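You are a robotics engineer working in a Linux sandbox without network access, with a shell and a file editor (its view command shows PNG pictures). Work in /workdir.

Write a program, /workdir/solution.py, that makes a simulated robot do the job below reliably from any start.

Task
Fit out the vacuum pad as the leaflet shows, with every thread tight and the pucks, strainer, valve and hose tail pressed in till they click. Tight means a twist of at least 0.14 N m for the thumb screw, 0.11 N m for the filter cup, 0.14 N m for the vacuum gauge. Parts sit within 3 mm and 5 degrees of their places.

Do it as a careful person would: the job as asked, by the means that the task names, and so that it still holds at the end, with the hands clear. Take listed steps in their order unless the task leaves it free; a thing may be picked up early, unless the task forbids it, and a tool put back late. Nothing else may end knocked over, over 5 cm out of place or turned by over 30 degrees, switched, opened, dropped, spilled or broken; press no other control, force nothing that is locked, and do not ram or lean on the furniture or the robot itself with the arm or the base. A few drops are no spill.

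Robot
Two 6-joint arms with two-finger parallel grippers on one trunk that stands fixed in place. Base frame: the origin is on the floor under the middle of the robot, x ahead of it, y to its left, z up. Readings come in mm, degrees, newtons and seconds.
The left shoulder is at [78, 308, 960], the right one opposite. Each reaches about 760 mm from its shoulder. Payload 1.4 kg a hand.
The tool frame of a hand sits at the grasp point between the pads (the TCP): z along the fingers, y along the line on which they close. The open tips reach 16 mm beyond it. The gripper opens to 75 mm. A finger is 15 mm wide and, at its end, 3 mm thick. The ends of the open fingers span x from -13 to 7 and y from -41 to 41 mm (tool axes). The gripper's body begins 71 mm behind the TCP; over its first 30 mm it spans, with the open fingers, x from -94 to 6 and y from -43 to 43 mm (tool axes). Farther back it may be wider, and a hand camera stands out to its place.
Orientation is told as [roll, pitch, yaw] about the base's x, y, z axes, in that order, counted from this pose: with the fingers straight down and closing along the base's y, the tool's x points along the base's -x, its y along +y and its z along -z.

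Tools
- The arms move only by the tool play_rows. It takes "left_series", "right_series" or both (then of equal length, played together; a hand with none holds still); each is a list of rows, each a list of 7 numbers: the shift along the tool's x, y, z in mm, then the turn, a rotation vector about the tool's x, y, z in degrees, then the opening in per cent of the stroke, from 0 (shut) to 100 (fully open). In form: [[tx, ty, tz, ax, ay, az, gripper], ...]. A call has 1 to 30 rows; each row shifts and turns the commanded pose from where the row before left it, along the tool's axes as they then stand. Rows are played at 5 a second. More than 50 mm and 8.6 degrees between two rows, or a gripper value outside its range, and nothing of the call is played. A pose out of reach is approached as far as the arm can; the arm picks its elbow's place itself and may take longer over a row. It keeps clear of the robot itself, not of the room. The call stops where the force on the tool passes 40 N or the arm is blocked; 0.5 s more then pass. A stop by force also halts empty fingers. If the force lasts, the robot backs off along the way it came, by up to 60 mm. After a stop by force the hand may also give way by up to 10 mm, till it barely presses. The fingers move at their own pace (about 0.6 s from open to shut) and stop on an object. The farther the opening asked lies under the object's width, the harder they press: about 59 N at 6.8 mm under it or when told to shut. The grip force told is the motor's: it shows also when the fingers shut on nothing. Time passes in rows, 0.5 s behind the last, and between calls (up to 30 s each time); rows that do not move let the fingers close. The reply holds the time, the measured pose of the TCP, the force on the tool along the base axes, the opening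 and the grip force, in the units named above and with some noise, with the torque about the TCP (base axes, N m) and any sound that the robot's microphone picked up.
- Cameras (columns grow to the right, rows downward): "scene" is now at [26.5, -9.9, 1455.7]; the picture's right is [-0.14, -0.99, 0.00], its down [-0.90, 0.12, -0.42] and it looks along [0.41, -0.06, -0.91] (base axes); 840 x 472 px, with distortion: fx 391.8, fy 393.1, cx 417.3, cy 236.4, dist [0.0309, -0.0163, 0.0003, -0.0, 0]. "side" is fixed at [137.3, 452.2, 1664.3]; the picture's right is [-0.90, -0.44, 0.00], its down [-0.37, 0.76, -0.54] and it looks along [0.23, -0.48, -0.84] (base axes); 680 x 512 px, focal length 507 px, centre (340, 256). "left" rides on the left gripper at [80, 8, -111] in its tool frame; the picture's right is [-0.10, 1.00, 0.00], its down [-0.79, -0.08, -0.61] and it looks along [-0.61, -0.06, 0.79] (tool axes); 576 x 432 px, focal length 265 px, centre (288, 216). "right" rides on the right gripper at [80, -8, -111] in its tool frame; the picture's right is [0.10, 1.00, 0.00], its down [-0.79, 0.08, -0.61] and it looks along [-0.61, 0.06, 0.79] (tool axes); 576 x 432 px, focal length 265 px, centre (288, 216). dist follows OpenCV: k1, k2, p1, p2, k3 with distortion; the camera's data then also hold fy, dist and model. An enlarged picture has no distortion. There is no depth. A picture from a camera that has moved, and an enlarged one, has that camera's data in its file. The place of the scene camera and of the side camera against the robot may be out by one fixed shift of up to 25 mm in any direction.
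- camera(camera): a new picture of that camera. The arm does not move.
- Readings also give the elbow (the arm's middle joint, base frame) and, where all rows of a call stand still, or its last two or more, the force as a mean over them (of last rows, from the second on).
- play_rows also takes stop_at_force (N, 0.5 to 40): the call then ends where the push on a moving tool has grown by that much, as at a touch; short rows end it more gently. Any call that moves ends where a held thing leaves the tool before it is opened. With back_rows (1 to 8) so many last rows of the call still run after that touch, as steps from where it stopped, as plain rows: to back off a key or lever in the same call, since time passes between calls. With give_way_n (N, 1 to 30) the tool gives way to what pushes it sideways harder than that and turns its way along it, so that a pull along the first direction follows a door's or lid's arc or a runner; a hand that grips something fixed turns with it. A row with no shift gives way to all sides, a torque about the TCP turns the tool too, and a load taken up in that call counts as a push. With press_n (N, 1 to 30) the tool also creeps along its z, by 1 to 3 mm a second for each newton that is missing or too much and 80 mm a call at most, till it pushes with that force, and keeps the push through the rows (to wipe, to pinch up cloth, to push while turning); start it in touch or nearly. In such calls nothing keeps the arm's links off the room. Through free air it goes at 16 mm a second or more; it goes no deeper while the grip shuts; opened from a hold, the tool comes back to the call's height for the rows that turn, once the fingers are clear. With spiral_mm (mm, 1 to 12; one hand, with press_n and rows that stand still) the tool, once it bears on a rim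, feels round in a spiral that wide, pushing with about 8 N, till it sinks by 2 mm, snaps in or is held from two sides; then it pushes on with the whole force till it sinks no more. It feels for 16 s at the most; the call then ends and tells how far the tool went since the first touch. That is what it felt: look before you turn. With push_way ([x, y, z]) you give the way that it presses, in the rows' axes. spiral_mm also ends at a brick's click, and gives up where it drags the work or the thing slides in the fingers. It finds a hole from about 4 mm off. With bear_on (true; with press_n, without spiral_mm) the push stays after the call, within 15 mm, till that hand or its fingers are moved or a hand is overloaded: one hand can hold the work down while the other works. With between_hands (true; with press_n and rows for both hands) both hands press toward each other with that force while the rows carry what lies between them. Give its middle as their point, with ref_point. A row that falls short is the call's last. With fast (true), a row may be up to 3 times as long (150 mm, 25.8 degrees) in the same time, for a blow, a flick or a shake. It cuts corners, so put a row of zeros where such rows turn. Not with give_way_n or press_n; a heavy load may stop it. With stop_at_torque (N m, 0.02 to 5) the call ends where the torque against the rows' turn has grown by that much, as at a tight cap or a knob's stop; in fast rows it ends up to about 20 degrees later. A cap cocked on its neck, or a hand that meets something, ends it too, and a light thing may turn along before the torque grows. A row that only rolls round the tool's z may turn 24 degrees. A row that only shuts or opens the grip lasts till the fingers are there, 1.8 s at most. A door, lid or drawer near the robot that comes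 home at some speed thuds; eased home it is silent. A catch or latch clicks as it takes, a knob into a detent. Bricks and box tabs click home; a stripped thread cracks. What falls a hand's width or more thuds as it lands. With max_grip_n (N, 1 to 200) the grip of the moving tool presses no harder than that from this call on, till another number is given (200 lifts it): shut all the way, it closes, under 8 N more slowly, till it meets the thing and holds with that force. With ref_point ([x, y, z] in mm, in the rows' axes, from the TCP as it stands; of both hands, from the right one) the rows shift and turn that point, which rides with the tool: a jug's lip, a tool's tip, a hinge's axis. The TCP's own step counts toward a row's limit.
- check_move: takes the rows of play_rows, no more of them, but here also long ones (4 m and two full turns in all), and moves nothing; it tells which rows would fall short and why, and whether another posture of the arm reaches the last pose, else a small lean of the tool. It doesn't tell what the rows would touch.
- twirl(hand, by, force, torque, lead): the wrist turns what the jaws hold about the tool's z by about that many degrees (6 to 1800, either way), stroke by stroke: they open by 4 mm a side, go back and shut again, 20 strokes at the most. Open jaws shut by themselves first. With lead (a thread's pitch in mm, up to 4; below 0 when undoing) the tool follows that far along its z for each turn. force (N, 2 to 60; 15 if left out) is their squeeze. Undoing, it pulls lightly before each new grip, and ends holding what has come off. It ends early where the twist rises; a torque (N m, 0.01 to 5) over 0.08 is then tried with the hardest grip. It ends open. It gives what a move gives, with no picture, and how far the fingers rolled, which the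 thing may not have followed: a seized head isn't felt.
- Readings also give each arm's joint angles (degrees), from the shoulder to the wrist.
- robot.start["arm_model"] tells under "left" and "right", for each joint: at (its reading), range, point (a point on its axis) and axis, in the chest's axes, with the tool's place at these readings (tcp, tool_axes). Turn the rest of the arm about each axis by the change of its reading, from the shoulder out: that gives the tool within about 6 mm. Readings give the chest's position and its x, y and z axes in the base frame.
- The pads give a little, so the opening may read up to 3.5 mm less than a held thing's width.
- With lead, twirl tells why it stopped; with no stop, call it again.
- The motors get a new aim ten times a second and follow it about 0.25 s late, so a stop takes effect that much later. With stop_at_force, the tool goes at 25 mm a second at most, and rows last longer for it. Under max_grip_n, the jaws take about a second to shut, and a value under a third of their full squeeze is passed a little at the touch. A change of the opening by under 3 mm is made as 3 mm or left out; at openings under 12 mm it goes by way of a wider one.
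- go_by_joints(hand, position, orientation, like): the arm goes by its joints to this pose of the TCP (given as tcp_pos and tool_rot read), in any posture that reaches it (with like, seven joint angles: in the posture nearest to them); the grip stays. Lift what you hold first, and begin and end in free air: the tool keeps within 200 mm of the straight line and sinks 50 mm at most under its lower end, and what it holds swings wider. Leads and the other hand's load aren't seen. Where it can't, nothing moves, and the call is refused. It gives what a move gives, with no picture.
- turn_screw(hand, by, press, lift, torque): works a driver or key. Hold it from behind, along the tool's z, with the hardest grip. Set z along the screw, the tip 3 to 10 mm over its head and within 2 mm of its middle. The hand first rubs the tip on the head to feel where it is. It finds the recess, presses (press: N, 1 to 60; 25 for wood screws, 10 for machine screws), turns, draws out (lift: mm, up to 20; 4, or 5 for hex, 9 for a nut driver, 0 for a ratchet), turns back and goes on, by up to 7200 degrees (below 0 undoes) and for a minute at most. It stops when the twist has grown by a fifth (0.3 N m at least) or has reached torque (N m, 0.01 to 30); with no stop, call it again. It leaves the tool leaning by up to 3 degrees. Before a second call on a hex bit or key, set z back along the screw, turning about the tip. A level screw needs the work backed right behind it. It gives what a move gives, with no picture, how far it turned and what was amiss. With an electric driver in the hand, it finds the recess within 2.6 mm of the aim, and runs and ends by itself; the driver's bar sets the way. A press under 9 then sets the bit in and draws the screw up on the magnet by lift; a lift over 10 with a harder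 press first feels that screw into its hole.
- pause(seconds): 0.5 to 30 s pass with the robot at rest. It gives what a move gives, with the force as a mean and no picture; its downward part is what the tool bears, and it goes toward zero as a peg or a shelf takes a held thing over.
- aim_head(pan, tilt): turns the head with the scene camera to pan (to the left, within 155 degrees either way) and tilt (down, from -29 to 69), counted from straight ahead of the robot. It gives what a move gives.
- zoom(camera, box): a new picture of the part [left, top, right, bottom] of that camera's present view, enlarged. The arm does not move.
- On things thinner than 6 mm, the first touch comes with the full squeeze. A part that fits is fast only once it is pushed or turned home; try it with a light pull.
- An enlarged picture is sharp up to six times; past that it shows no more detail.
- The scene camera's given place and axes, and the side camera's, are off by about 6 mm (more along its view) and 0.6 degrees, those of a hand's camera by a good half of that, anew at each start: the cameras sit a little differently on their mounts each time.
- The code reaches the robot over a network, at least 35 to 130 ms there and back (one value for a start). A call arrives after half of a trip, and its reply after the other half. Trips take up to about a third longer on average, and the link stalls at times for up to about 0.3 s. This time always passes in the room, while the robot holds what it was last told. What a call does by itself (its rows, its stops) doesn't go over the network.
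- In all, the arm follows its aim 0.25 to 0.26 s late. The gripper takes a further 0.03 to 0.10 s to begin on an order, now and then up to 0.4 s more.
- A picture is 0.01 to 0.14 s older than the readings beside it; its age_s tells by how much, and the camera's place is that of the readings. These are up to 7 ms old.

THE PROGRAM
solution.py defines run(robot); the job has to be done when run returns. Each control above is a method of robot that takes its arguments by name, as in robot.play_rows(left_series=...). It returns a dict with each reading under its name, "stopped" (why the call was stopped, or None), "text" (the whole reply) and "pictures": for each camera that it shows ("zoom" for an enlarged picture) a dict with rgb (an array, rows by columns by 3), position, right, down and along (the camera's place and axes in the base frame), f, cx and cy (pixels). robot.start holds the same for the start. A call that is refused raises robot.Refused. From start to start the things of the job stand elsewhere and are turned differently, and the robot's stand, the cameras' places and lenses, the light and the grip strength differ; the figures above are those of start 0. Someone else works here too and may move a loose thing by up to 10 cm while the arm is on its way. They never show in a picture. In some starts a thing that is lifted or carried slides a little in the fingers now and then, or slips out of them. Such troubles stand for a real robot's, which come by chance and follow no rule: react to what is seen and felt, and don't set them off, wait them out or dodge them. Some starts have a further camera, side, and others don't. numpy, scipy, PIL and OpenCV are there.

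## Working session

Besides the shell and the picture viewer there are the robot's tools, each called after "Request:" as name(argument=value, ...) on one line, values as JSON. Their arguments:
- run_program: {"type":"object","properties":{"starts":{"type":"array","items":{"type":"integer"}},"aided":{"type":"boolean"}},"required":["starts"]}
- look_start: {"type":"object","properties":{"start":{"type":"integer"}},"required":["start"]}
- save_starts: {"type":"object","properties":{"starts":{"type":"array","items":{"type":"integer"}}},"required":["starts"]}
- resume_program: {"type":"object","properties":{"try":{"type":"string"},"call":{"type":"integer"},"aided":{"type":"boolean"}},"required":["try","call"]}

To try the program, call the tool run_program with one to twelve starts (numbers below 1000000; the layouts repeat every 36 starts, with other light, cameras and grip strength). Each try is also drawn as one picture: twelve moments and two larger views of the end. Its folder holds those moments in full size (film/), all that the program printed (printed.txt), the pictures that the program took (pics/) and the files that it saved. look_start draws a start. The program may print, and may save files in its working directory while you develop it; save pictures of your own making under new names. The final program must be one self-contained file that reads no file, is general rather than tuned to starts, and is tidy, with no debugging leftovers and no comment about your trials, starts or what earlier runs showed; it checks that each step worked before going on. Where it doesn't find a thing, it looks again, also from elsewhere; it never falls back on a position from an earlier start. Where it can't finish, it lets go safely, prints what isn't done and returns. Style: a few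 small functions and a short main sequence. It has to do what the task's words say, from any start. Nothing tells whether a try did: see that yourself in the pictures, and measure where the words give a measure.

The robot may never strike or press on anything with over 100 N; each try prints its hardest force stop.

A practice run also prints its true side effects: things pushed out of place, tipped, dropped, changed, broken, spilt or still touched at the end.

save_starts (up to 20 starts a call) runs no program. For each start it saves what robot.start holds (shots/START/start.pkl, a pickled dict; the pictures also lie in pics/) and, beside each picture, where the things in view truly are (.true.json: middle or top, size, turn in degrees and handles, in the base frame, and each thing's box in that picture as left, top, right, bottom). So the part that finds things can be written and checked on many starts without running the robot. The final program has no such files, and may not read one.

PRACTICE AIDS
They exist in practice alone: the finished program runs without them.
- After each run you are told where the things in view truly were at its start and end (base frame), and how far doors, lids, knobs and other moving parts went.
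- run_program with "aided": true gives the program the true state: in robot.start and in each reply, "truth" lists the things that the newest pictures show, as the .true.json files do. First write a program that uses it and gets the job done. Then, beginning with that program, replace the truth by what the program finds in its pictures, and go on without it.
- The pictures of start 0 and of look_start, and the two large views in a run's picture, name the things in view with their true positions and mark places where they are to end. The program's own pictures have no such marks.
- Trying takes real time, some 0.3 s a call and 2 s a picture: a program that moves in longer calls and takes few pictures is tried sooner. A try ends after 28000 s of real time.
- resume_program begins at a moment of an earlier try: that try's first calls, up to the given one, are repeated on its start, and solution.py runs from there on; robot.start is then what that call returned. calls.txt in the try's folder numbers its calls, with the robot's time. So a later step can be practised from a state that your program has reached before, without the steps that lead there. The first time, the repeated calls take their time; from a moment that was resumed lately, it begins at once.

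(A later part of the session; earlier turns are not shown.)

```bash
cd /workdir; cat src/c_vision.py src/d_survey.py
```

```text
# ---------------------------------------------------------------- fitting shapes to pictures

class View:
    """An undistorted picture with the pose and the lens of its camera."""

    def __init__(self, rgb, C, focal, centre, white=np.ones(3)):
        self.rgb, self.C, self.focal, self.centre, self.white = rgb, C, focal, centre, white
        self.eye, self.size = C[:3, 3], np.array(rgb.shape[1::-1])

    def project(self, points):
        local = (points - self.eye) @ self.C[:3, :3]
        return local[..., :2] / np.maximum(local[..., 2:], 1) * self.focal + self.centre

    def ray(self, pixels):
        flat = (pixels - self.centre) / self.focal
        return np.concatenate([flat, np.ones_like(flat[..., :1])], -1) @ self.C[:3, :3].T

    def on_level(self, pixels, z):
        ray = self.ray(pixels)
        return self.eye + ray * (z - self.eye[2]) / np.minimum(ray[..., 2:], -1e-3)

    def scale(self, point):
        """Pixels per millimetre at a point."""
        return self.focal / max((point - self.eye) @ self.C[:3, 2], 1)

    def inside(self, pixels, rim=2):
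        return ((pixels >= rim) & (pixels <= self.size - 1 - rim)).all(-1)

    def sample(self, pixels, image=None):
        grid = pixels.reshape(len(pixels), -1, 2).astype(np.float32)
        image = self.rgb if image is None else image
        values = cv2.remap(image, grid, None, cv2.INTER_LINEAR, borderMode=cv2.BORDER_REPLICATE)
        return values.reshape(pixels.shape[:-1] + image.shape[2:])

    def edges(self, thing, others=(), rims=False):
        """The visible edge samples of a thing: indices, points, pixels and outward normals in the picture."""
        index = thing.outline(self.eye, others, rims)
        points, axes = carry(thing.T, thing.shape.points[index]), thing.T[:3, :3].T
        pixels = self.project(points)
        along = self.project(points + 0.1 * thing.shape.tangent[index] @ axes) - pixels
        outward = self.project(points + 0.1 * thing.shape.outward[index] @ axes) - pixels
        normals = unit(along[:, ::-1] * [1, -1])
        normals *= np.where((normals * outward).sum(1) < 0, -1, 1)[:, None]
        weights = thing.shape.length[index] * norm(along, axis=1) / (0.1 * self.scale(thing.middle()))
        return index, points, pixels, normals, weights


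def view_of(picture, C=None):
    if C is None:
        axes = np.column_stack([picture["right"], picture["down"], picture["along"]])
        C = pose(picture["position"], Rotation.from_matrix(axes).as_matrix())
    rgb = cv2.GaussianBlur(picture["rgb"].astype(np.float32), (0, 0), 0.7)
    return View(rgb, C, picture["f"], np.array([picture["cx"], picture["cy"]]) - 0.5)


def nearest_edges(view, pixels, normals, reach):
    """Along each normal, the offset in pixels and the strength of the likeliest edge."""
    pitch = max(0.5, reach / 12)
    offsets = np.arange(-np.ceil(reach / pitch) - 3, np.ceil(reach / pitch) + 3.5) * pitch
    line, across = pixels[:, None] + normals[:, None] * offsets[:, None], normals[:, None, ::-1] * [1, -1]
    profile = np.mean([view.sample(line + k * max(1, pitch) * across) for k in (-2, -1, 0, 1, 2)], 0)
    strength = norm(np.diff(np.log(profile + 25), axis=1), axis=2) / min(pitch, 1)
    slope = norm(np.diff((profile / 255) ** 2.2, axis=1), axis=2)
    offsets = (offsets[1:] + offsets[:-1]) / 2
    peak = (slope >= np.roll(slope, 1, 1)) & (slope >= np.roll(slope, -1, 1)) & (abs(offsets) <= reach)
    score = peak * np.sqrt(strength) * np.exp(-(offsets / reach) ** 2)
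    rows, best = np.arange(len(pixels)), np.clip(score.argmax(1), 1, len(offsets) - 2)
    before, top, after = (slope[rows, best + k] for k in (-1, 0, 1))
    fine = np.clip(0.5 * (before - after) / np.minimum(before - 2 * top + after, -1e-9), -1, 1)
    return offsets[best] + fine * pitch, strength[rows, best] * (score[rows, best] > 0)


def dark_peak(view, pixel):
    """The middle of the tip of a dark shape that points upward near a pixel."""
    grid = pixel + np.mgrid[-24:24:0.2, -24:24:0.2].T
    grey = view.sample(grid).mean(2)
    dark = grid[grey <= (grey.min() + np.median(grey[:50])) / 2]
    return dark[dark[:, 1] < dark[:, 1].min() + 5].mean(0)


def edge_equations(view, thing, others, reach):
    """Rows (d pixel / d step of the thing about its middle), offsets and weights of its edges; reach in mm."""
    _, points, pixels, normals, lengths = view.edges(thing, others)
    seen = view.inside(pixels)
    points, pixels, normals, lengths = points[seen], pixels[seen], normals[seen], lengths[seen]
    if not len(points):
        return np.zeros((0, 6)), np.zeros(0), np.zeros(0)
    scale = view.scale(thing.middle())
    offsets, strength = nearest_edges(view, pixels, normals, max(1.5, reach * scale))
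    shift = np.stack([((view.project(points + 0.01 * e) - pixels) * normals).sum(1) * 100 for e in (X, Y, Z)], 1)
    rows = np.hstack([shift, np.radians(np.cross(points - thing.middle(), shift))])
    return rows / scale, offsets / scale, np.clip(strength / 0.08, 0, 1) ** 2 * lengths


def fit(thing, view, others, spread, axes=np.eye(3)):
    """Pull the thing's pose onto the edges in the view; spread says how far (mm, degrees) it may be out on the axes.

    A seventh unknown is the amount by which blur makes its outline swell."""
    scaled = block_diag(axes, axes, 1) / np.append(np.repeat(spread, 6 // len(spread)), 0.2)
    prior, total = scaled @ scaled.T, np.zeros(7)
    for reach in 2.5, 1.5, 1, 0.6, 0.5:
        rows, offsets, weights = edge_equations(view, thing, others, reach)
        rows, change = np.column_stack([rows, np.ones(len(rows))]), np.zeros(7)
        for _ in range(6):
            agree = 1 / (1 + ((offsets - rows @ change) / (reach / 3)) ** 2)
            weighted = rows.T * (weights * agree ** 2 / max(reach / 2, 0.4) ** 2 / 5)
            change = np.linalg.solve(weighted @ rows + prior, weighted @ offsets - prior @ total)
        total[:6] += change[:6]
        thing.T = pose(change[:3]) @ about(thing.middle(), turn(change[3:6])) @ thing.T


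def tones(view, rgb=None):
    """Log brightness, warmth and greenness against the view's white; woods have next to no greenness."""
    logs = np.log(((view.rgb if rgb is None else rgb) + 6) / (view.white + 6)).astype(np.float32)
    return logs @ np.float32([[1 / 3, 1, -1], [1 / 3, 0, 1.62], [1 / 3, -1, -0.62]])


COLOURS = {  # ranges of brightness, warmth and greenness
    "metal": [(-0.6, 0.5), (-0.06, 0.08), (-0.04, 0.04)], "steel": [(-0.9, 0.5), (-0.1, 0.25), (-0.05, 0.06)],
    "wood": [(-1.4, -0.2), (0.45, 0.72), (-0.08, 0.05)], "pine": [(-1.0, 0.1), (0.3, 0.5), (-0.01, 0.14)],
    "beech": [(-1.8, -0.1), (0.72, 1.08), (-0.08, 0.05)], "bronze": [(-1.9, -0.3), (1.08, 2), (-0.15, 0.1)],
    "brass": [(-1.8, 0.2), (0.6, 2.2), (0.18, 0.9)], "cream": [(-0.7, 0.6), (0, 0.5), (0, 0.16)],
    "black": [(-3.5, -1.25), (-0.15, 0.42), (-0.08, 0.08)], "dark": [(-3.5, -1.0), (-0.2, 0.3), (-0.1, 0.1)],
    "blue": [(-2.2, 0), (-2.5, -0.65), (0.1, 1.2)], "red": [(-2.2, 0), (0.5, 2.5), (-2.5, -0.5)],
    "clear": [(-2, 0.3), (-0.2, 0.55), (0.02, 0.3)], "paper": [(-0.45, 0.5), (-0.05, 0.15), (-0.04, 0.06)],
}


def likeness(tone, material, close=False):
    """From 0 to 1, how much the tones look like the material; from close by, gloss and shade tell more."""
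    low, high = np.array(COLOURS[material], np.float32).T
    slack = np.float32([0.4, 0.18, 0.025 + (high - low)[2] / 10] if close else [0.2, 0.06, 0.02])
    return np.exp(-(tone - tone.clip(low, high)) ** 2 @ slack ** -2)


def patch(view, point, half, pitch):
    """A square view about the point, half mm to each side and with pitch mm to a pixel; from close by it is level."""
    size, sight = 2 * int(half / pitch) + 1, point - view.eye
    axis = -Z if norm(sight) < 2 * half else unit(sight)
    C = about(view.eye, swing(view.C[:3, 2], axis)) @ view.C
    small = View(np.zeros((size, size, 3)), C, sight @ axis / pitch, np.zeros(2), view.white)
    small.centre = size // 2 - small.project(point)
    pixels = view.project(small.eye + sight @ axis * small.ray(np.mgrid[:size, :size].T))
    spots = 0.3 * pitch * view.focal / norm(sight) * np.array([[1, 1], [1, -1], [-1, 1], [-1, -1]])
    small.rgb = np.mean([view.sample(pixels + spot) for spot in spots], 0)
    return small, view.inside(pixels)


def cover(view, things, grow):
    """A mask of the pixels that the things cover, grown by some millimetres."""
    mask = np.zeros(view.rgb.shape[:2], np.uint8)
    for thing in things:
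        for _, corners in thing.shape.pieces:
            line = cv2.convexHull(np.rint(view.project(carry(thing.T, corners))).astype(np.int32))
            cv2.fillConvexPoly(mask, line, 1)
            cv2.polylines(mask, [line], True, 1, int(2 * grow * view.scale(thing.middle())) + 1)
    return mask > 0


class Matcher:
    """Scores poses of a shape near a point by the edges and colours that a view shows along its outline."""

    def __init__(self, view, shape, point, radius, taken=()):
        pitch = max(shape.radius / 150, radius / 40, 0.5)
        self.view, valid = patch(view, point, 1.3 * shape.radius + radius + 15, pitch)
        self.span, self.materials = int(radius / pitch), sorted(set(shape.material))
        inset = max(2, 0.5 + np.clip(3 / view.scale(point), 0, 1.2) / pitch)
        logs = cv2.GaussianBlur(np.log(self.view.rgb + 25), (0, 0), 0.7)
        slope_u, slope_v = cv2.Sobel(logs, -1, 1, 0) / 8, cv2.Sobel(logs, -1, 0, 1) / 8
        steep, square = np.sqrt((slope_u ** 2 + slope_v ** 2).sum(2)) + 1e-6, np.ones((3, 3))
        crest = (steep / cv2.dilate(steep, square)) ** 4 * (1 - np.exp(-(steep / 0.03) ** 2))
        tone, free = tones(self.view), ~cover(self.view, taken, 0)
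        alike = [likeness(tone, material, norm(point - view.eye) < 400) * free for material in self.materials]
        self.answers = np.zeros((len(alike), 16) + valid.shape, np.float32)
        for k, way in enumerate(turn(Z, np.arange(16) * 22.5)[:, :2, 0].astype(np.float32)):
            edge = crest * (((way[0] * slope_u + way[1] * slope_v) ** 2).sum(2) / steep ** 2) ** 3
            edge = cv2.GaussianBlur(cv2.dilate(edge, square), (0, 0), 0.8)
            for m, colour in enumerate(alike):
                within = np.roll(colour, np.rint(inset * way[::-1]).astype(int), (0, 1))
                self.answers[m, k] = np.where(valid, (0.2 + 0.8 * within) * (0.25 + 0.75 * edge) - 0.45, 0)

    def slide(self, thing, others, span):
        """Shift the thing to its best place across the view; sets its score and, from 0 to 1, its quality."""
        index, _, pixels, normals, weights = self.view.edges(thing, others, True)
        windows = np.lib.stride_tricks.sliding_window_view(self.answers, (2 * span + 1,) * 2, (2, 3))
        u, v = np.clip(np.rint(pixels).astype(int) - span, 0, windows.shape[2] - 1).T
        way = np.rint(np.arctan2(normals[:, 1], normals[:, 0]) / np.pi * 8).astype(int) % 16
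        material = np.searchsorted(self.materials, thing.shape.material[index])
        scores = np.tensordot(weights.astype(np.float32), windows[material, way, v, u], 1)
        middle, eye = thing.middle(), self.view.eye
        ray = self.view.ray(self.view.project(middle) + np.unravel_index(scores.argmax(), scores.shape)[::-1] - span)
        steep = self.view.C[2, 2] < -0.5
        thing.T = pose(eye + ray * ((middle - eye)[2] / ray[2] if steep else norm(middle - eye) / norm(ray)) - middle) @ thing.T
        thing.score, thing.shown = scores.max(), weights.sum()
        thing.quality = 0.45 + thing.score / max(thing.shown, 1)
        return thing


def locate(view, kind, poses, radius, others=(), spread=(10, 10), keep=3, taken=(), axes=np.eye(3)):
    """The thing that fits the view best, starting from the poses shifted by up to radius mm.

    The others may hide it, and the pixels of the things that are taken do not count for it."""
    things = [Thing(kind, T) for T in poses]
    matcher = Matcher(view, things[0].shape, np.mean([thing.middle() for thing in things], 0), radius, taken)
    for span in matcher.span, matcher.span // 4:
        things = sorted((matcher.slide(thing, others, span) for thing in things), key=lambda thing: -thing.score)[:4 * keep]
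    for thing in things[:keep]:
        fit(thing, view, others, spread, axes)
        matcher.slide(thing, others, 0)
    return max(things[:keep], key=lambda thing: thing.score)


def scatter(thing, view, angles, depth, count):
    """Poses around the thing's own: turned by up to the angles about x, y, z and moved along the line of sight."""
    spread = np.vstack([np.zeros(4), (np.arange(1, count)[:, None] * np.sqrt([2, 3, 5, 7])) % 1 * 2 - 1])
    middle = thing.middle()
    return pose(middle + spread[:, 3:] * depth * unit(middle - view.eye)) @ turn(spread[:, :3] * angles) @ pose(-middle) @ thing.T


def refine(view, thing, others=(), radius=6, angles=(2, 2, 2), depth=3, spread=(5, 5)):
    """A thing located again near its present pose."""
    return locate(view, thing.kind, scatter(thing, view, angles, depth, 16), radius, others, spread)


def search(view, thing, others, radius, angle=6):
    """A large thing located again, though it may be far out in place and in attitude."""
    found = locate(view, thing.kind, scatter(thing, view, angle, radius / 2, 60), radius, others, keep=6)
    for _ in range(2):
        again = locate(view, thing.kind, scatter(found, view, 3, 14, 24), 18, others, keep=4)
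        found = max(found, again, key=lambda thing: thing.quality)
    return found


# ---------------------------------------------------------------- the table as the head camera sees it

PAD_HEIGHT, BOARD_HEIGHT = 37, 18
SHARP = 1500  # focal length (pixels) of the enlarged view of the table


def match_pad(view, middle, half, yaws, pitch):
    """Best (score, pose) of a flat pattern of the pad, a bright plate on a warm board, around a point."""
    corner, best = np.array([-118, -195, 0]), (-1, None)
    pattern = np.zeros((264 // pitch, 294 // pitch, 2), np.float32)
    pattern[12 // pitch:252 // pitch, 12 // pitch:282 // pitch] = 0, 0.7
    pattern[24 // pitch:207 // pitch, 120 // pitch:270 // pitch] = 0.8, 0
    grid = np.mgrid[-half:half:pitch, -half:half:pitch, :1].transpose(1, 2, 3, 0)[:, :, 0]
    for yaw in yaws:
        points = carry(pose(middle) @ turn(Z, yaw), grid)
        tone = tones(view, view.sample(view.project(points)))
        scores = cv2.matchTemplate(tone[..., :2].copy(), pattern, cv2.TM_CCOEFF_NORMED)
        if scores.max() > best[0]:
            best = scores.max(), pose(points[np.unravel_index(scores.argmax(), scores.shape)]) @ turn(Z, yaw) @ pose(-corner)
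    return best


def spot_pad(view, height=775):
    """A rough pose of the pad anywhere in the view."""
    _, T = match_pad(view, view.on_level(view.centre, height), 600, range(0, 360, 8), 6)
    yaws = rotvec(T)[2] + np.arange(-6, 7, 1.5)
    score, T = max((match_pad(view, T[:3, 3] + rise * Z, 280, yaws, 3) for rise in (-20, 0, 20)), key=lambda found: found[0])
    if score < 0.6:
        raise Trouble("the pad is not to be seen")
    return T


def plate_white(view, T):
    """The colour of the bare plate, which serves as white."""
    rgb = view.sample(view.project(carry(T, np.mgrid[-60:61:6, -48:49:6, :1].reshape(3, -1).T)))
    return np.median(rgb[rgb[:, 2] >= np.percentile(rgb[:, 2], 40)], 0)


def stitch(tiles, overview, focal):
    """One large view from enlarged pictures of a camera, evened out to the overview's exposure."""
    corners = np.vstack([(np.array([[0, 0], tile.size - 1]) - tile.centre) / tile.focal for tile in tiles]) * focal
    low, size = np.floor(corners.min(0)), np.ceil(np.ptp(corners, axis=0)).astype(int)
    total, count = np.zeros((size[1], size[0], 3), np.float32), np.full((size[1], size[0], 1), 1e-6, np.float32)
    for tile in tiles:
        probe = np.mgrid[20:tile.size[0] - 20:8, 20:tile.size[1] - 20:8].T.reshape(-1, 2)
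        gain = np.median((overview.sample(overview.project(tile.eye + 500 * tile.ray(probe))) + 1) / (tile.sample(probe) + 1), 0)
        warp = np.column_stack([np.eye(2) * focal / tile.focal, -low - tile.centre * focal / tile.focal])
        weight = np.outer(*(np.minimum(np.arange(n), np.arange(n)[::-1]).clip(0, 20) ** 2 for n in tile.size[::-1]))
        layer = cv2.warpAffine(np.dstack([tile.rgb * gain * weight[..., None], weight]).astype(np.float32), warp, tuple(size))
        total += layer[..., :3]
        count += layer[..., 3:]
    return View(total / count, overview.C, focal, -low, overview.white)


def attitudes(kind, heading=None, leaning=False):
    """The ways in which a kind of thing may lie, as rotations.

    A long one may be known to point along a heading, and a round one may be leaning on something."""
    def product(yaws, *tilts):
        yaws = yaws if heading is None else heading + np.arange(-4, 5, 2)
        return (turn(Z, yaws)[:, None] @ np.array(tilts)).reshape(-1, 4, 4)

    if kind == "manifold":
        return product(np.arange(0, 360, 6), np.eye(4), *turn(turn(Z, np.arange(0, 360, 45))[:, :3, 0], 13))
    if kind == "fence":
        return product(np.arange(0, 180, 4), np.eye(4), turn(X, 90), turn(X, -90))
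    if "strip" in kind:
        return product(np.arange(0, 180, 3), *turn(Y, [0, 14, -14, 30, -30]))
    return np.vstack([turn(Y, [0] if kind == "cup" else [0, 180]), product(np.arange(0, 360, 15), *turn(Y, PARTS[kind].rests))]
                     + [product(np.arange(0, 360, 24), *turn(Y, [20, 38, 68, 112, 135, 158]))] * leaning)


def peaks(image, size, least):
    """Pixels at which the blurred image peaks, the highest first and at least size apart."""
    small = cv2.GaussianBlur(cv2.resize(image, None, fx=0.25, fy=0.25, interpolation=cv2.INTER_AREA), (0, 0), size / 12)
    while small.max() > least:
        row, column = np.unravel_index(small.argmax(), small.shape)
        yield np.array([column, row]) * 4 + 1.5
        cv2.circle(small, (int(column), int(row)), int(size / 2), 0, -1)


FLAT = (10, 10, 0.3, 0.05, 0.05, 3)  # how far a thing that stands flat on the table may be out


def find_fixture(view, kind, place, others):
    """A board or the leaflet near the place where it belongs."""
    poses = (pose(place + np.outer([-60, 0, 60], X))[:, None] @ turn(Z, np.arange(-6, 7, 2))).reshape(-1, 4, 4)
    rough = locate(view, kind, poses, 70, others, FLAT)
    return refine(view, rough, others, 10, (0, 0, 1.5), 0, FLAT)


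def follow_flat(view, thing, others):
    """The pad or a board located again; it may have been slid over the table."""
    near = refine(view, thing, others, 8, (0, 0, 1), 0, FLAT)
    far = refine(view, thing, others, 45 if near.quality > 0.55 else 110, (0, 0, 12), 0, FLAT)
    return max(near, refine(view, far, others, 8, (0, 0, 1), 0, FLAT), key=lambda seen: seen.score)


def clue_maps(view, scale):
    """For each clue to a part, from 0 to 1 how much each pixel shows it; scale in pixels to a millimetre."""
    tone, gain = tones(view), np.float32([50, 120, 400])
    small = cv2.resize(tone, None, fx=0.25 / scale, fy=0.25 / scale, interpolation=cv2.INTER_AREA)
    around = cv2.medianBlur(np.clip(small * gain + 128, 0, 255).astype(np.uint8), 21)
    bright, warm, green = np.moveaxis(tone - cv2.resize((around - np.float32(128)) / gain, tuple(view.size)), -1, 0)
    return {"whiter": np.clip((bright - warm / 2 - 0.2) / 0.3, 0, 1) * (tone[..., 1] < 0.33),
            "greener": np.clip((green - warm / 5) / 0.09, 0, 1) * (abs(bright) < 0.6),
            **{material: likeness(tone, material) for material in ("brass", "beech", "blue", "red", "black", "bronze")}}


def resting_poses(kind, point, relief, eye, heading=None):
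    """The poses in which a part may rest on the relief if the eye sees its middle at the point."""
    shape = SHAPES[kind]
    poses = relief.sink(pose(point) @ attitudes(kind, heading) @ pose(-shape.middle), shape.skin, eye)
    if "strip" in kind:
        borne = relief.bears(poses, shape.skin)
        poses = poses[borne] if borne.any() else poses
    if shape.corners[:, 2].min() > -8:
        return poses
    in_holder = relief.sink(poses[:1], shape.skin[shape.skin[:, 2] >= 0], eye)
    if kind == "fence":
        return np.vstack([poses, relief.sink(poses[::3], shape.skin[shape.skin[:, 2] >= 0], eye)])
    return np.vstack([in_holder, poses[1:]]) if norm(relief.holes - in_holder[0, :3, 3], axis=1).min() < 4 else poses


RESTING = (4, 4, 0.8, 0.6, 0.6, 10)  # how far a part may be from a pose in which it rests


def convincing(seen, leniency):
    """Whether a match in a close view is good enough; a thin bezel never matches well, and a shadow may look like a strip."""
    least = {"gauge": 0.45, "long strip": 0.68, "short strip": 0.68}.get(seen.kind, 0.56)
    return seen.quality > least - leniency and seen.shown > 1.5 * seen.shape.radius


def credit(thing, doubted):
    """A match's quality, less for each time that such a part was sought there in vain."""
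    places = [carry(other.T, other.shape.skin) for other in doubted if other.kind == thing.kind]
    return thing.quality * 0.85 ** sum(norm(points - thing.middle(), axis=1).min() < 12 for points in places)


def recognise(view, thing, others, relief):
    """How a part lies, by a close view; it is taken to rest on the relief unless the view clearly says otherwise."""
    kind, shape, heading = thing.kind, thing.shape, None
    if shape.radius > 40:
        free = search(view, thing, others, 20, 10)
        heading = np.degrees(np.arctan2(free.T[1, 0], free.T[0, 0]))
    else:
        poses = np.vstack([pose(thing.middle()) @ attitudes(kind, leaning=True) @ pose(-shape.middle), thing.T[None]])
        poses = (pose(np.outer([-6, 6], unit(thing.middle() - view.eye)))[:, None] @ poses).reshape(-1, 4, 4)
        free = refine(view, locate(view, kind, poses, 20, others, keep=6), others, 3, 8, 8, (8, 6))
    plain = locate(view, kind, resting_poses(kind, free.middle(), relief, view.eye, heading), shape.radius / 5, others, RESTING, 5)
    if shape.radius < 40:
        guesses = [plain, locate(view, kind, pose(free.middle()) @ attitudes(kind) @ pose(-shape.middle), 3, others, (4, 4, 4, 1, 1, 8))]
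    else:
        guesses = [refine(view, thing, others, 4, (0, 0, 1), 0, RESTING)] * ("strip" in kind)
    for resting in [free] if shape.radius < 40 else [free, plain, thing]:
        for radius in 12, 4:
            resting = refine(view, Thing(kind, relief.rest(resting)), others, radius, (0, 0, 2), 1.5, RESTING)
        guesses.append(resting)
    resting = max(guesses, key=lambda seen: seen.quality + 0.04 * (seen is plain))
    note(" rest/free", resting.quality, free.quality, angle_between(free.T[:3, 2], Z), free.middle() - resting.middle())  # DEBUG
    buried = relief.depth(carry(free.T, shape.skin[shape.skin[:, 2] > -7])).max()
    return resting if resting.quality > free.quality - 0.09 - max(buried - 2, 0) / 40 else free


def find_part(view, kind, clue, ground, relief, taken, doubted):
    """The best candidate for a part where a view shows its clue, or None; the relief is that of the ground."""
    shape, best = SHAPES[kind], None
    size = PARTS[kind].patch * view.scale(view.on_level(view.size / 2, relief.table))
    for _ in range(8):
        pixel = next(peaks(clue, size, 0.08), None)
        if pixel is None or best and best.quality > PARTS[kind].sure:
            break
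        point = view.on_level(pixel, relief.table + 20)
        if shape.radius > 40:
            anchor, radius = (np.array([-28, 0, 30]), 16) if kind == "manifold" else (shape.middle, 0.8 * shape.radius)
            point = locate(view, kind, pose(point) @ attitudes(kind) @ pose(-anchor), radius, keep=5, taken=taken).middle()
        thing = locate(view, kind, resting_poses(kind, point, relief, view.eye), 14, ground, (3, 4), 4, taken)
        thing.quality = credit(thing, doubted)
        best = thing if best is None or thing.quality > best.quality else best
        clue = cv2.circle(clue * ~cover(view, [thing], 3), pixel.astype(int).tolist(), int(size), 0, -1)
    return best
```

```bash
cd /workdir; cat src/e_arm.py src/f_plan.py
```

```text
# ---------------------------------------------------------------- the arms

# joint offsets, displacement of the base, displacement of the camera, sag under gravity
ERROR_SIZES = np.array([3, 3, 3, 3, 3, 5] + [8, 8, 8, 0.8, 0.8, 0.8] + [3, 3, 4, 0.4, 0.4, 0.4] + [0.6] * 4)
LAGS = np.outer([-1, 1], [0.2, 0.7, 0.6, 0.42, 0.4, 0.42])  # degrees by which each joint trails, going down and going up
STIFFNESS = np.array([80, 80, 80, 10, 10, 10])  # N m per radian
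FINGER_ENDS = np.array([[5.2, -39.05, 14], [5.2, 39.05, 14]])  # the middles of the open fingers' ends, in the tool's frame


class Link:
    """The robot, with its latest readings."""

    def __init__(self, robot):
        self.robot, self.reply = robot, robot.start
        self.clicked = False  # whether a part was heard to snap in, and not to pop out again

    def call(self, control, **arguments):
        try:
            reply = getattr(self.robot, control)(**arguments)
        except self.robot.Refused as refusal:
            raise Trouble(f"{control} was refused: {refusal}") from refusal
        if "left_tcp_pos" in reply:
            self.reply = reply
            self.clicked = ("snap" in reply["text"] or self.clicked) and not re.search(r"\bpop\b", reply["text"])
            for line in reply["text"].split("\n"):  # DEBUG
                if "heard" in line: note("   <<", line)  # DEBUG
            if reply["stopped"]: note("STOPPED", control, reply["time"], reply["stopped"])  # DEBUG
        return reply

    def zoom(self, camera, middle, width, size):
        """An enlarged picture about a pixel, kept within a picture of that size."""
        extent = np.minimum(np.rint(width * size / size[0]), size)
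        corner = np.rint(np.clip(middle - extent / 2, 0, size - extent))
        return self.call("zoom", camera=camera, box=[int(k) for k in (*corner, *(corner + extent))])["pictures"]["zoom"]


class Hand:
    """One arm, with a model of how its true pose differs from its readings."""

    def __init__(self, link, name):
        self.link, self.name, self.side = link, name, SIDES[name]
        self.white, self.opening = np.full(3, 200.0), 75.0
        self.lags = LAGS.copy()
        self.wanted = self.way = np.zeros(6)  # the joint angles that the last move was to end at, and their way there
        self.aim, self.parked = self.read_pose(), False
        self.held = self.hold = self.width = None  # the thing in the fingers, its pose in the tool's frame, its width
        self.source = None  # the tool's pose as it took that thing
        s = self.side
        axes = np.array([[0.0973 * s, -0.7875, -0.6086], [0.9952, 0.0768 * s, 0.0597 * s], [0, -0.6116, 0.7912]])
        self.mount = pose([80.5, -8 * s, -111], Rotation.from_matrix(axes).as_matrix())
        self.lens = view_of(link.robot.start["pictures"][name], self.mount)
        self.forget()

    def forget(self):
        self.errors, self.sightings = np.zeros(len(ERROR_SIZES)), []
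        self.lens.rgb[:] = 0  # the brightest that each pixel has been, so that only the fingers stay dark

    def reading(self, what):
        return self.link.reply[f"{self.name}_{what}"]

    def joints(self):
        return np.delete(self.reading("joint angles"), 2)

    def read_pose(self):
        axes = Rotation.from_euler("xyz", self.reading("tool_rot"), degrees=True).as_matrix()
        return pose(self.reading("tcp_pos"), axes @ DOWN)

    def truly(self, read, errors=None):
        """The true tool pose for a pose as read."""
        errors = self.errors if errors is None else errors
        q = inverse(self.side, read)[0]
        upper, fore, hand = np.moveaxis(np.sin(np.radians(np.cumsum(q[..., 1:4], -1))), -1, 0)
        zero, (a, b, c, d) = 0 * upper, errors[18:]
        sag = np.stack([zero, a * (upper + 0.6 * fore), b * fore, c * hand, d * np.cos(np.radians(q[..., 4])), zero], -1)
        return self.base(errors) @ forward(self.side, q + errors[:6] + sag) @ inv(forward(self.side, q)) @ read

    def base(self, errors):
        return about([430, 0, 780], step(errors[6:12]))

    def as_read(self, true):
        read = true
        for _ in range(4):
            read = read @ inv(self.truly(read)) @ true
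        return read

    def reach(self, true):
        """Joint readings for true tool poses, and their margin to the limits."""
        a, b = self.errors[18:20]
        return inverse(self.side, inv(self.base(self.errors)) @ true, self.errors[:6] + [0, 1.2 * a, b, 0, 0, 0])

    def pose(self):
        return self.truly(self.read_pose())

    def camera_mount(self, errors=None):
        return self.mount @ step((self.errors if errors is None else errors)[12:18])

    def learn(self, view, seen):
        """Refit the error model, given a whole view with the fingers open and the camera's true pose for it."""
        self.sightings.append((self.read_pose(), seen))
        self.lens.rgb = np.maximum(self.lens.rgb, view.rgb)
        reads, cameras = (np.array(column) for column in zip(*self.sightings))
        ends = np.array([dark_peak(self.lens, pixel) for pixel in self.lens.project(FINGER_ENDS)])

        def misfit(x):
            errors = x * ERROR_SIZES
            mount = self.camera_mount(errors)
            apart = gap(self.truly(reads, errors) @ mount, cameras) / [0.6, 0.6, 0.5, 0.12, 0.12, 0.12]
            beside = (self.lens.project(carry(self.mount @ inv(mount), FINGER_ENDS)) - ends) / 0.2 * (len(reads) > 4)
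            return np.concatenate([apart.ravel(), beside.ravel(), x])

        self.errors = least_squares(misfit, self.errors / ERROR_SIZES, loss="soft_l1", f_scale=2, max_nfev=15).x * ERROR_SIZES

    def fingers(self):
        return [Thing("finger", self.pose() @ pose(way * self.reading("grip_width") / 2 * Y), FINGERS[way]) for way in (1, -1)]

    def look(self, point=None, half=0):
        """A view from the hand's camera, enlarged to half mm around the point if one is given."""
        C = self.pose() @ self.camera_mount()
        if point is None:
            picture = self.link.call("camera", camera=self.name)["pictures"][self.name]
        else:
            whole = View(self.lens.rgb, C, self.lens.focal, self.lens.centre)
            width = max(2 * half * whole.scale(point) * 1.4, whole.size[0] / 6)
            picture = self.link.zoom(self.name, whole.project(point), width, whole.size)
        view = view_of(picture, C)
        view.white = self.white
        return view

    def go(self, read):
        """Go to a pose (as read) by the joints, after which the commanded pose is known exactly."""
        angles = Rotation.from_matrix(read[:3, :3] @ DOWN).as_euler("xyz", degrees=True)
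        reply = self.link.call("go_by_joints", hand=self.name, position=read[:3, 3].tolist(), orientation=angles.tolist(),
                               like=np.insert(inverse(self.side, read)[0], 2, 0).tolist())
        self.aim, self.parked = self.read_pose() if reply["stopped"] else read, False

    def play(self, aims, openings=None, **options):
        """Command these poses (as read) one after the other, splitting steps that are too long for a row."""
        rows = []
        for aim, self.opening in zip(aims, [self.opening] * len(aims) if openings is None else openings):
            way = gap(self.aim, aim)
            count = int(max(norm(way[:3]) / 49, norm(way[3:]) / 8.5) / (3 if options.get("fast") else 1)) + 1
            for target in [self.aim @ step(way * (k + 1) / count) for k in range(count)]:
                row = gap(self.aim, target)
                rows.append([*row[:3].round(1), *row[3:].round(2), min(100, self.opening / 0.75)])  # as fine as the robot takes it
                self.aim, self.parked = self.aim @ step(np.array(rows[-1][:6])), False
        for start in range(0, len(rows), 30):
            reply = self.link.call("play_rows", **{f"{self.name}_series": np.array(rows[start:start + 30]).tolist()}, **options)
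            if self.held:
                self.held.T = self.pose() @ self.hold
            if reply["stopped"] or "out of reach" in reply["text"]:
                note("SHORT", [line for line in reply["text"].split("\n") if "reach" in line], len(rows), [x.name for x in __import__("traceback").extract_stack()[-6:-1]])  # DEBUG
                self.aim = self.read_pose()
                raise Trouble(reply["stopped"]) if reply["stopped"] else OutOfReach(f"the {self.name} arm is at its limit")

    def lead(self, poses, push=(0, 0, 0)):
        """Commands for true poses that lead each joint by its friction and by what it gives under the push (N)."""
        reads = self.as_read(poses)
        q = inverse(self.side, reads)[0]
        motion = np.diff(np.vstack([self.joints(), q]), axis=0)
        for k in range(1, len(q)):
            motion[k] += 0.6 * motion[k - 1]
        tips = forward(self.side, q[:, None] + np.vstack([np.zeros(6), np.eye(6) * 0.01]))[..., :3, 3]
        levers = (tips[:, 1:] - tips[:, :1]) / np.radians(0.01) / 1000
        weight = WEIGHTS.get(self.held.kind, 0) if self.held else 0
        way = np.clip(motion / 0.25, -1, 1)
        self.wanted, self.way = q[-1], way[-1]
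        ahead = self.lags[0] + (self.lags[1] - self.lags[0]) * (1 + way) / 2
        ahead += np.degrees((levers * (push + weight * Z)[..., None, :]).sum(-1) / STIFFNESS)
        return forward(self.side, q + ahead) @ inv(forward(self.side, q)) @ reads

    def follow(self, poses, push=(0, 0, 0), rest=1, **options):
        aims = self.lead(np.array(poses), push)
        self.play(np.concatenate([aims] + [aims[-1:]] * rest), **options)

    def line(self, target, pace=25, turning=7.5, **options):
        """Go straight to a true pose with at most pace mm and turning degrees to a row."""
        here = self.pose()
        way = gap(here, target)
        count = int(max(norm(way[:3]) / pace, norm(way[3:]) / turning)) + 1
        shares = np.arange(1, count + 1)[:, None] / count
        self.follow(here @ pose(shares * way[:3]) @ turn(shares * way[3:]), **options)

    def adapt(self):
        """After a move through free air, correct the lags by what the joints have fallen short."""
        short = self.wanted - inverse(self.side, self.read_pose())[0]
        if abs(short).max() < 1.5:
            self.lags += 0.15 * short.clip(-0.6, 0.6) * (np.outer([-1, 1], self.way) > 0.9)
            self.lags = self.lags.clip(LAGS - 0.6, LAGS + 0.6)

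    def settle(self, target, tolerance=1.5):
        """Come down on a true pose from just above it, and again if the joints' friction leaves the tool off it."""
        aim, blocked = target, 0
        for _ in range(4):
            self.line(hover(aim, 10), 12, rest=0)
            self.line(aim, 3)
            left = (target - self.pose())[:3, 3]
            note("  settle", left)  # DEBUG
            if left[2] < -3.5:
                blocked += 1
            else:
                self.adapt()
                aim = pose(0.4 * left) @ aim
            if norm(left) < tolerance or blocked == 2:
                break

    def grip(self, opening, force=200):
        """Open or shut the fingers; returns how wide they then are."""
        self.play([self.aim], [opening], max_grip_n=force)
        return self.reading("grip_width")

    def travel(self, target, relief, opening=None):
        """Swing to a true pose along the joints, raised as far as the things on the way call for."""
        ends = inverse(self.side, np.array([self.read_pose(), self.as_read(target)]))[0]
        points = hand_skin(self.opening)
        if self.held:
            points = np.vstack([points, carry(self.hold, self.held.shape.skin)])

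        def raised(shares, angles):
            q = ends[0] + np.outer(shares, ends[1] - ends[0])
            unfold = np.outer(np.clip(q[:, 2] / 100 - 0.9, 0, 0.6), [0, 0, -1, 1, 0, 0])
            return forward(self.side, np.clip(q + np.c_[angles] * (unfold + [0, -1, 0, 1, 0, 0]), LOWEST + 2, HIGHEST - 2))

        for angle in range(0, 40, 2):
            placed = carry(self.truly(raised(np.linspace(0, 1, 50), [angle])), points)
            if (placed[..., 2] - relief.under(placed)[..., -1]).min() > 10:
                break
        across = int(2 + (abs(ends[1] - ends[0]) / [8, 8, 8, 13, 13, 15]).max())
        ramp = ease(np.arange(1, angle // 3 + 2) / (angle // 3 + 1)) * angle if angle else []
        shares = [0] * len(ramp) + [*ease(np.arange(1, across + 1) / across)] + [1] * len(ramp)
        angles = [*ramp] + [angle] * across + [angle - a for a in ramp]
        self.opening = self.opening if opening is None else opening
        try:
            self.follow(self.truly(raised(shares, angles)), fast=True)
        except OutOfReach:
            note("ASTRAY", ends, angle)  # DEBUG
            self.go(self.as_read(pose(60 * Z) @ target))
            self.line(target)
        before = self.read_pose()  # DEBUG
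        self.go(self.aim)
        if norm(gap(before, self.read_pose())[:3]) > 2.5: note("anchor", self.name, gap(before, self.read_pose()))  # DEBUG
        if norm(gap(self.read_pose(), self.aim)[:3]) > 25:
            raise Trouble(f"the {self.name} arm did not get to its aim")
        self.adapt()

    def park(self, relief=None):
        """Move out of the head camera's view."""
        place = pose([150, -480 * self.side, 1000], DOWN)
        if not self.parked:
            if relief:
                self.travel(self.truly(place), relief)
            else:
                self.go(place)
            self.parked = True


# ---------------------------------------------------------------- choosing grasps

HOVER = 45  # how far above a grasp the hand arrives and leaves
RESTAGE = 10  # the cost of setting a part down to take it anew, on the scale of the costs below
ROOM_COSTS = np.array([np.inf, 9, 5, 2.5, 1, 0])
SPINS, HALF_TURNS = turn(Z, np.arange(0, 360, 15)), turn(np.vstack([np.zeros(3), Z, X, Y]), 180)
ROUND = {  # heights and widths at which the fingers may close on the round parts, the best first
    "puck": [(4, 20), (-6, 6)], "strainer": [(4, 19), (-5, 11)], "screw": [(26, 22), (8, 13)], "gauge": [(21, 42)],
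    "hose tail": [(7, 15), (25, 8.4)], "valve": [(23, 20), (8, 16)], "cartridge": [(17, 18)], "cup": [(28, 36)],
}
Grasp = collections.namedtuple("Grasp", "cost effort hand tool width opening")
Push = collections.namedtuple("Push", "cost hand tool shift")
Grips = collections.namedtuple("Grips", "T width cost")  # tool poses in a part's frame


def symmetries(kind):
    if kind == "cartridge":
        return np.vstack([SPINS, SPINS @ about(12 * Z, turn(X, 180))])
    return SPINS if kind in ROUND else HALF_TURNS[:{"manifold": 1, "fence": 2}.get(kind, 4)]


def waists(kind):
    """Where the fingers may close on a part: a frame whose y is their way, the width, a cost, the pitches about y."""
    shape, around, above = SHAPES[kind], np.arange(-180, 180, 10), np.arange(-50, 51, 10)
    if kind in ROUND:
        return ([(pose(height * Z), width, rank, around) for rank, (height, width) in enumerate(ROUND[kind])]
                + [(T, np.ptp(shape.corners[:, 2]), 5, [90]) for T in pose(shape.middle) @ turn(X, [90, -90])])
    if kind == "manifold":
        return [(pose([x, 0, 18]) @ T, 36, abs(x) / 15, above) for x in (-32, -20, 18, 30) for T in HALF_TURNS[:2]]
    if kind == "fence":
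        return [(pose([x, 0, 27]), 16, abs(x) / 20, above) for x in range(-50, 51, 25)]
    places = shape.radius * np.array([-0.6, -0.3, 0, 0.3, 0.6])
    return [(pose(x * X) @ turn(X, roll) @ pose(3.5 * Z), width, abs(x) / 15, above)
            for x in places for roll, width in ((0, 12), (90, 13))]


@functools.cache
def grips_for(kind):
    """The grips on a part in which the fingers touch nothing of it but the waist."""
    found, profile = [], np.array(FINGER[::-1]).T
    for (frame, width, cost, pitches), (depth, risk), aside in itertools.product(
            waists(kind), ((2, 3), (4, 1), (7, 0.2), (11, 0)), (-3, 0, 3)):
        for T in frame @ turn(Y, pitches) @ pose(axes=DOWN) @ pose([aside, 0, depth - 16]):
            x, y, z = carry(inv(T), SHAPES[kind].skin).T
            if not ((z < 18) & (x < 8) & (x > np.interp(z, *profile[:2]) - 2) & (abs(y) > width / 2 + 0.5)).any():
                found.append((T, width, cost + risk + abs(aside) / 3))
    return Grips(*map(np.array, zip(*found)))


def hover(tools, height=HOVER):
    """Tool poses drawn back upward in the plane of the fingers."""
    across = tools[..., :3, 1]
    return pose(height * unit(Z - across * across[..., 2:])) @ tools


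def tool_costs(hand, tools, widths, relief):
    """How awkward each tool pose is with the fingers at these widths; infinite where it can't be taken."""
    margin = np.minimum(hand.reach(tools)[1], hand.reach(hover(tools))[1] + 2)
    points, fine = hand_skin(*widths), np.flatnonzero(margin > 1)
    fine = fine[relief.room(tools[fine], points[ConvexHull(points).vertices[::2]]) > 0]
    costs = np.full(len(tools), np.inf)
    costs[fine] = ROOM_COSTS[relief.room(tools[fine], points)] + 14 / (margin[fine] + 1)
    return costs + (angle_between(tools[:, :3, 2], -Z) / 25) ** 2


def ways(hand, kind, grips, places, relief, slack, slant=0.36):
    """For each place of a part and each grip, the cost and the tool pose of the best way to have it there.

    The fingers open by slack, and their way may be out of level by slant."""
    held = symmetries(kind)[:, None] @ grips.T
    rise = np.tensordot(places[:, 2, :3], held[..., :3, 1:3], (1, 2))
    place, spin, grip = np.nonzero((abs(rise[..., 0]) < slant) & (rise[..., 1] < -0.3) & np.isfinite(grips.cost))
    costs = np.full(rise.shape[:3], np.inf)
    for width in np.unique(grips.width[grip]):
        index = tuple(column[grips.width[grip] == width] for column in (place, spin, grip))
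        tools = places[index[0]] @ held[index[1:]]
        costs[index] = tool_costs(hand, tools, (width, width + slack), relief) + 8 * abs(tools[:, 2, 1])
    return costs.min(1), lambda place, grip: places[place] @ held[costs[place, :, grip].argmin(), grip]


def levelled(thing):
    """A part's pose; a round one is spun about its axis until its y is level."""
    if thing.kind not in ROUND:
        return thing.T
    x, y, z = thing.T[:3, 2]
    return pose(thing.T[:3, 3]) @ turn(Z, np.degrees(np.arctan2(y, x))) @ turn(Y, np.degrees(np.arccos(min(z, 1))))


def lay_downs(kind):
    """Ways to set a part down: its attitude as the fingers open, the one it comes to rest in, and how far that is."""
    if "strip" in kind:
        return [(turn(X, roll), turn(X, rest), abs(roll - rest)) for roll, rest in ((0, 0), (30, 0), (-30, 0), (90, 90))]
    if kind not in ROUND:
        return [(np.eye(4), np.eye(4), 0)]
    rests = PARTS[kind].rests + [0] * (kind in ("cartridge", "cup"))
    return [(turn(Y, tilt), turn(Y, rest), abs(tilt - rest)) for rest in rests for tilt in {0, rest, rest + 12}]


TIP_SIDES = np.array([side for z, half, back in ((14, 3.3, -8), (7, 4.3, -14), (-6, 6.1, -26)) for side in (
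    ([0, 0.99, 0.14], [0, half, z]), ([0, -0.99, 0.14], [0, -half, z]), (X, [6, 0, z]), ([-0.73, 0, 0.68], [back, 0, z]))])


def behind(thing, heading, random, count=2500):
    """Tool poses with a side of the shut fingers just behind a part, to push it along the heading, and how ill each does."""
    attitudes = turn(random.normal(0, 38, (count, 3)) * [1, 1, 0]) @ turn(Z, random.uniform(0, 360, count)) @ pose(axes=DOWN)
    normals, spots = np.moveaxis(TIP_SIDES[random.integers(len(TIP_SIDES), size=count)], 1, 0)
    x, y, z = carry(attitudes, normals[:, None])[:, 0].T
    askew = random.uniform(-20, 20, count)
    attitudes = turn(Z, np.degrees(np.arctan2(heading[1], heading[0]) - np.arctan2(y, x)) + askew) @ attitudes
    points = carry(thing.T, thing.shape.skin) - thing.middle()
    points = points[abs(points @ np.cross(Z, heading)) < 6]
    ahead = carry(attitudes, normals[:, None])[:, 0] @ points.T
    weights = np.exp(ahead.min(1, keepdims=True) - ahead)
    touch = thing.middle() + weights @ points / weights.sum(1, keepdims=True)
    fine = (z < 0.2) & (z > -0.93) & (attitudes[:, 2, 2] < -0.25)
    return (pose(touch - 7 * heading) @ attitudes @ pose(-spots))[fine], (4 * z ** 2 + (askew / 15) ** 2 + (spots[:, 2] > 10))[fine]


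class Route:
    """The ways of a part to its goal, straight or by way of a free spot where it is taken anew."""

    def __init__(self, hands, kind, goal, relief, spots):
        self.hands, self.kind, self.goal, self.relief, self.spots = hands, kind, goal, relief, spots

    def straight(self, hand, grips):
        """For each grip the cost of ending at the goal, and a function that gives the tool pose there."""
        if self.goal is None:
            return np.full(len(grips.T), np.inf), None
        costs, tool = ways(hand, self.kind, grips, self.goal[None], self.relief, 7, 0.1)
        slant = angle_between(grips.T[:, :3, 2], -Z)
        grazing = angle_between(grips.T[:, :3, :3] @ hand.mount[:3, 3], Z) * (self.kind not in ("cartridge", "long strip", "short strip"))
        costs = costs[0] + (np.minimum(slant, 180 - slant) / 22) ** 2 + (np.maximum(grazing - 60, 0) / 12) ** 2
        return costs, lambda grip: tool(0, grip)

    def stops(self):
        """Poses in which the part may be set down, those it then rests in, and the cost of going on from there."""
        shape, grips, downs, rests, costs = SHAPES[self.kind], grips_for(self.kind), [], [], []
        moves = (pose(self.spots)[:, None] @ turn(Z, np.arange(0, 360, 30))).reshape(-1, 4, 4)
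        for *attitude, fall in lay_downs(self.kind):
            down, rest = (moves @ pose(-carry(T, shape.middle) * [1, 1, 0] - carry(T, shape.corners)[:, 2].min() * Z) @ T
                          for T in attitude)
            ground = self.relief.under(carry(rest, shape.skin)) - moves[:, None, 2, 3:]
            flat = (ground[..., -1].max(1) < 2) & ((ground[..., 0] > -2).mean(1) > 0.8)
            clearance = 1 + fall / 7 * ("strip" in self.kind)
            downs.append(pose(clearance * Z) @ down[flat]), rests.append(rest[flat]), costs.append(np.full(flat.sum(), fall / 6))
        downs, rests, costs = map(np.concatenate, (downs, rests, costs))
        unique, index = np.unique(rests.round(3), axis=0, return_inverse=True)
        onward = 3 * RESTAGE + angle_between(unique[:, :3, 2], Z) / 8 + norm(abs(unique[:, :2, 3]) - [370, 300], axis=1) / 40
        for hand in self.hands:
            ending = grips.cost + self.straight(hand, grips)[0]
            best = np.argsort(ending)[:90]
            wanted = Grips(grips.T[best], grips.width[best], ending[best])
            onward = np.minimum(onward, (ways(hand, self.kind, wanted, unique, self.relief, 12)[0] + wanted.cost).min(1))
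        return downs, rests, RESTAGE + costs + onward[index.ravel()]

    def by_stop(self, hand, grips):
        """For each grip the cost of the way by a stop, and a function that gives the tool pose and the rest there."""
        downs, rests, onward = self.stops
        costs, tool = ways(hand, self.kind, grips, downs, self.relief, 7, 0.9 if "strip" in self.kind else 0.36)
        costs = costs + onward[:, None]
        return costs.min(0, initial=np.inf), lambda grip: (tool(costs[:, grip].argmin(), grip), rests[costs[:, grip].argmin()])

    def grasp(self, thing, relief, random):
        """The best way to take a part up: its cost, the hand, the tool pose, the width and the opening; or None."""
        grips, place, starts = grips_for(self.kind), levelled(thing)[None], []
        for hand, slack in itertools.product(self.hands, (16, 7)):
            costs, tool = ways(hand, self.kind, grips, place, relief, slack)
            starts.append((hand, slack, costs[0] + grips.cost + 20 / slack + random.uniform(0, 0.6, len(grips.T)), tool))
        onward = {hand: self.straight(hand, grips)[0] for hand in self.hands}
        least = {hand: np.min([costs for other, _, costs, _ in starts if other is hand], 0) for hand in self.hands}
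        direct = min((least[hand] + onward[hand]).min() for hand in self.hands)
        for hand in self.hands:
            if least[hand].min() + RESTAGE + 8 < direct:
                best = np.argsort(least[hand] + 100 * np.maximum(least[hand] - least[hand].min() - 14, 0))[:120]
                wanted = Grips(grips.T[best], grips.width[best], least[hand][best])
                onward[hand][best] = np.minimum(onward[hand][best], self.by_stop(hand, wanted)[0])
        hand, slack, costs, tool = min(starts, key=lambda start: (start[2] + onward[start[0]]).min())
        grip = (costs + onward[hand]).argmin()
        cost, width = costs[grip] + onward[hand][grip], grips.width[grip]
        return Grasp(cost, costs[grip], hand, tool(0, grip), width, width + slack) if np.isfinite(cost) else None

    def prospects(self, thing, shifts):
        """Roughly what it would cost to take a part, were it moved by each of the shifts."""
        grips = grips_for(self.kind)
        some = Grips(*(column[::len(grips.T) // 130 + 1] for column in grips))
        places = pose(shifts) @ levelled(thing)
        costs = [40 + abs(norm((thing.middle() + shifts - arm_base(hand.side))[:, :2], axis=1) - 370) / 4 for hand in self.hands]
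        for hand in self.hands:
            onward = some.cost + np.minimum(self.straight(hand, some)[0], RESTAGE)
            costs.append((ways(hand, self.kind, some, places, self.relief, 16)[0] + onward).min(1))
        return np.min(costs, 0)

    def push(self, thing, relief, bounds, random):
        """The best way to shove a part over level ground, within bounds, to where it is easier to take; or None."""
        points, middle = carry(thing.T, thing.shape.skin), thing.middle()
        shifts = SPINS[:, None, :3, 0] * np.arange(5, 221, 5)[:, None]
        free = self.relief.depth(points + shifts[:, :, None]).max(-1) < max(self.relief.depth(points).max(), 0) + 1.5
        free &= abs(self.relief.under(middle + shifts)[..., 0] - self.relief.under(middle)[0]) < 7
        free &= ((middle + shifts >= np.minimum(bounds[0], middle)) & (middle + shifts <= np.maximum(bounds[1], middle))).all(-1)
        shifts, free = shifts[:, 3::4], free.cumprod(1)[:, 3::4] > 0
        hopes, best = np.full(free.shape, np.inf), Push(np.inf, None, None, None)
        hopes[free] = self.prospects(thing, shifts[free]) + norm(shifts[free], axis=1) / 30
        for k in np.argsort(hopes.min(1)):
            if hopes[k].min() + 1 > best.cost:
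                break
            tools, flaws = behind(thing, unit(shifts[k, 0]), random)
            for hand in self.hands:
                costs = tool_costs(hand, tools, [0], relief)
                for shift, hope in zip(shifts[k, free[k]], hopes[k]):
                    fine = np.isfinite(costs)
                    costs[fine] = np.maximum(costs[fine], tool_costs(hand, pose(shift) @ tools[fine], [0], self.relief))
                    pick = (costs + flaws).argmin()
                    if hope + (costs + flaws)[pick] / 2 < best.cost:
                        best = Push(hope + (costs + flaws)[pick] / 2, hand, tools[pick], shift)
        return best if best.hand else None
```

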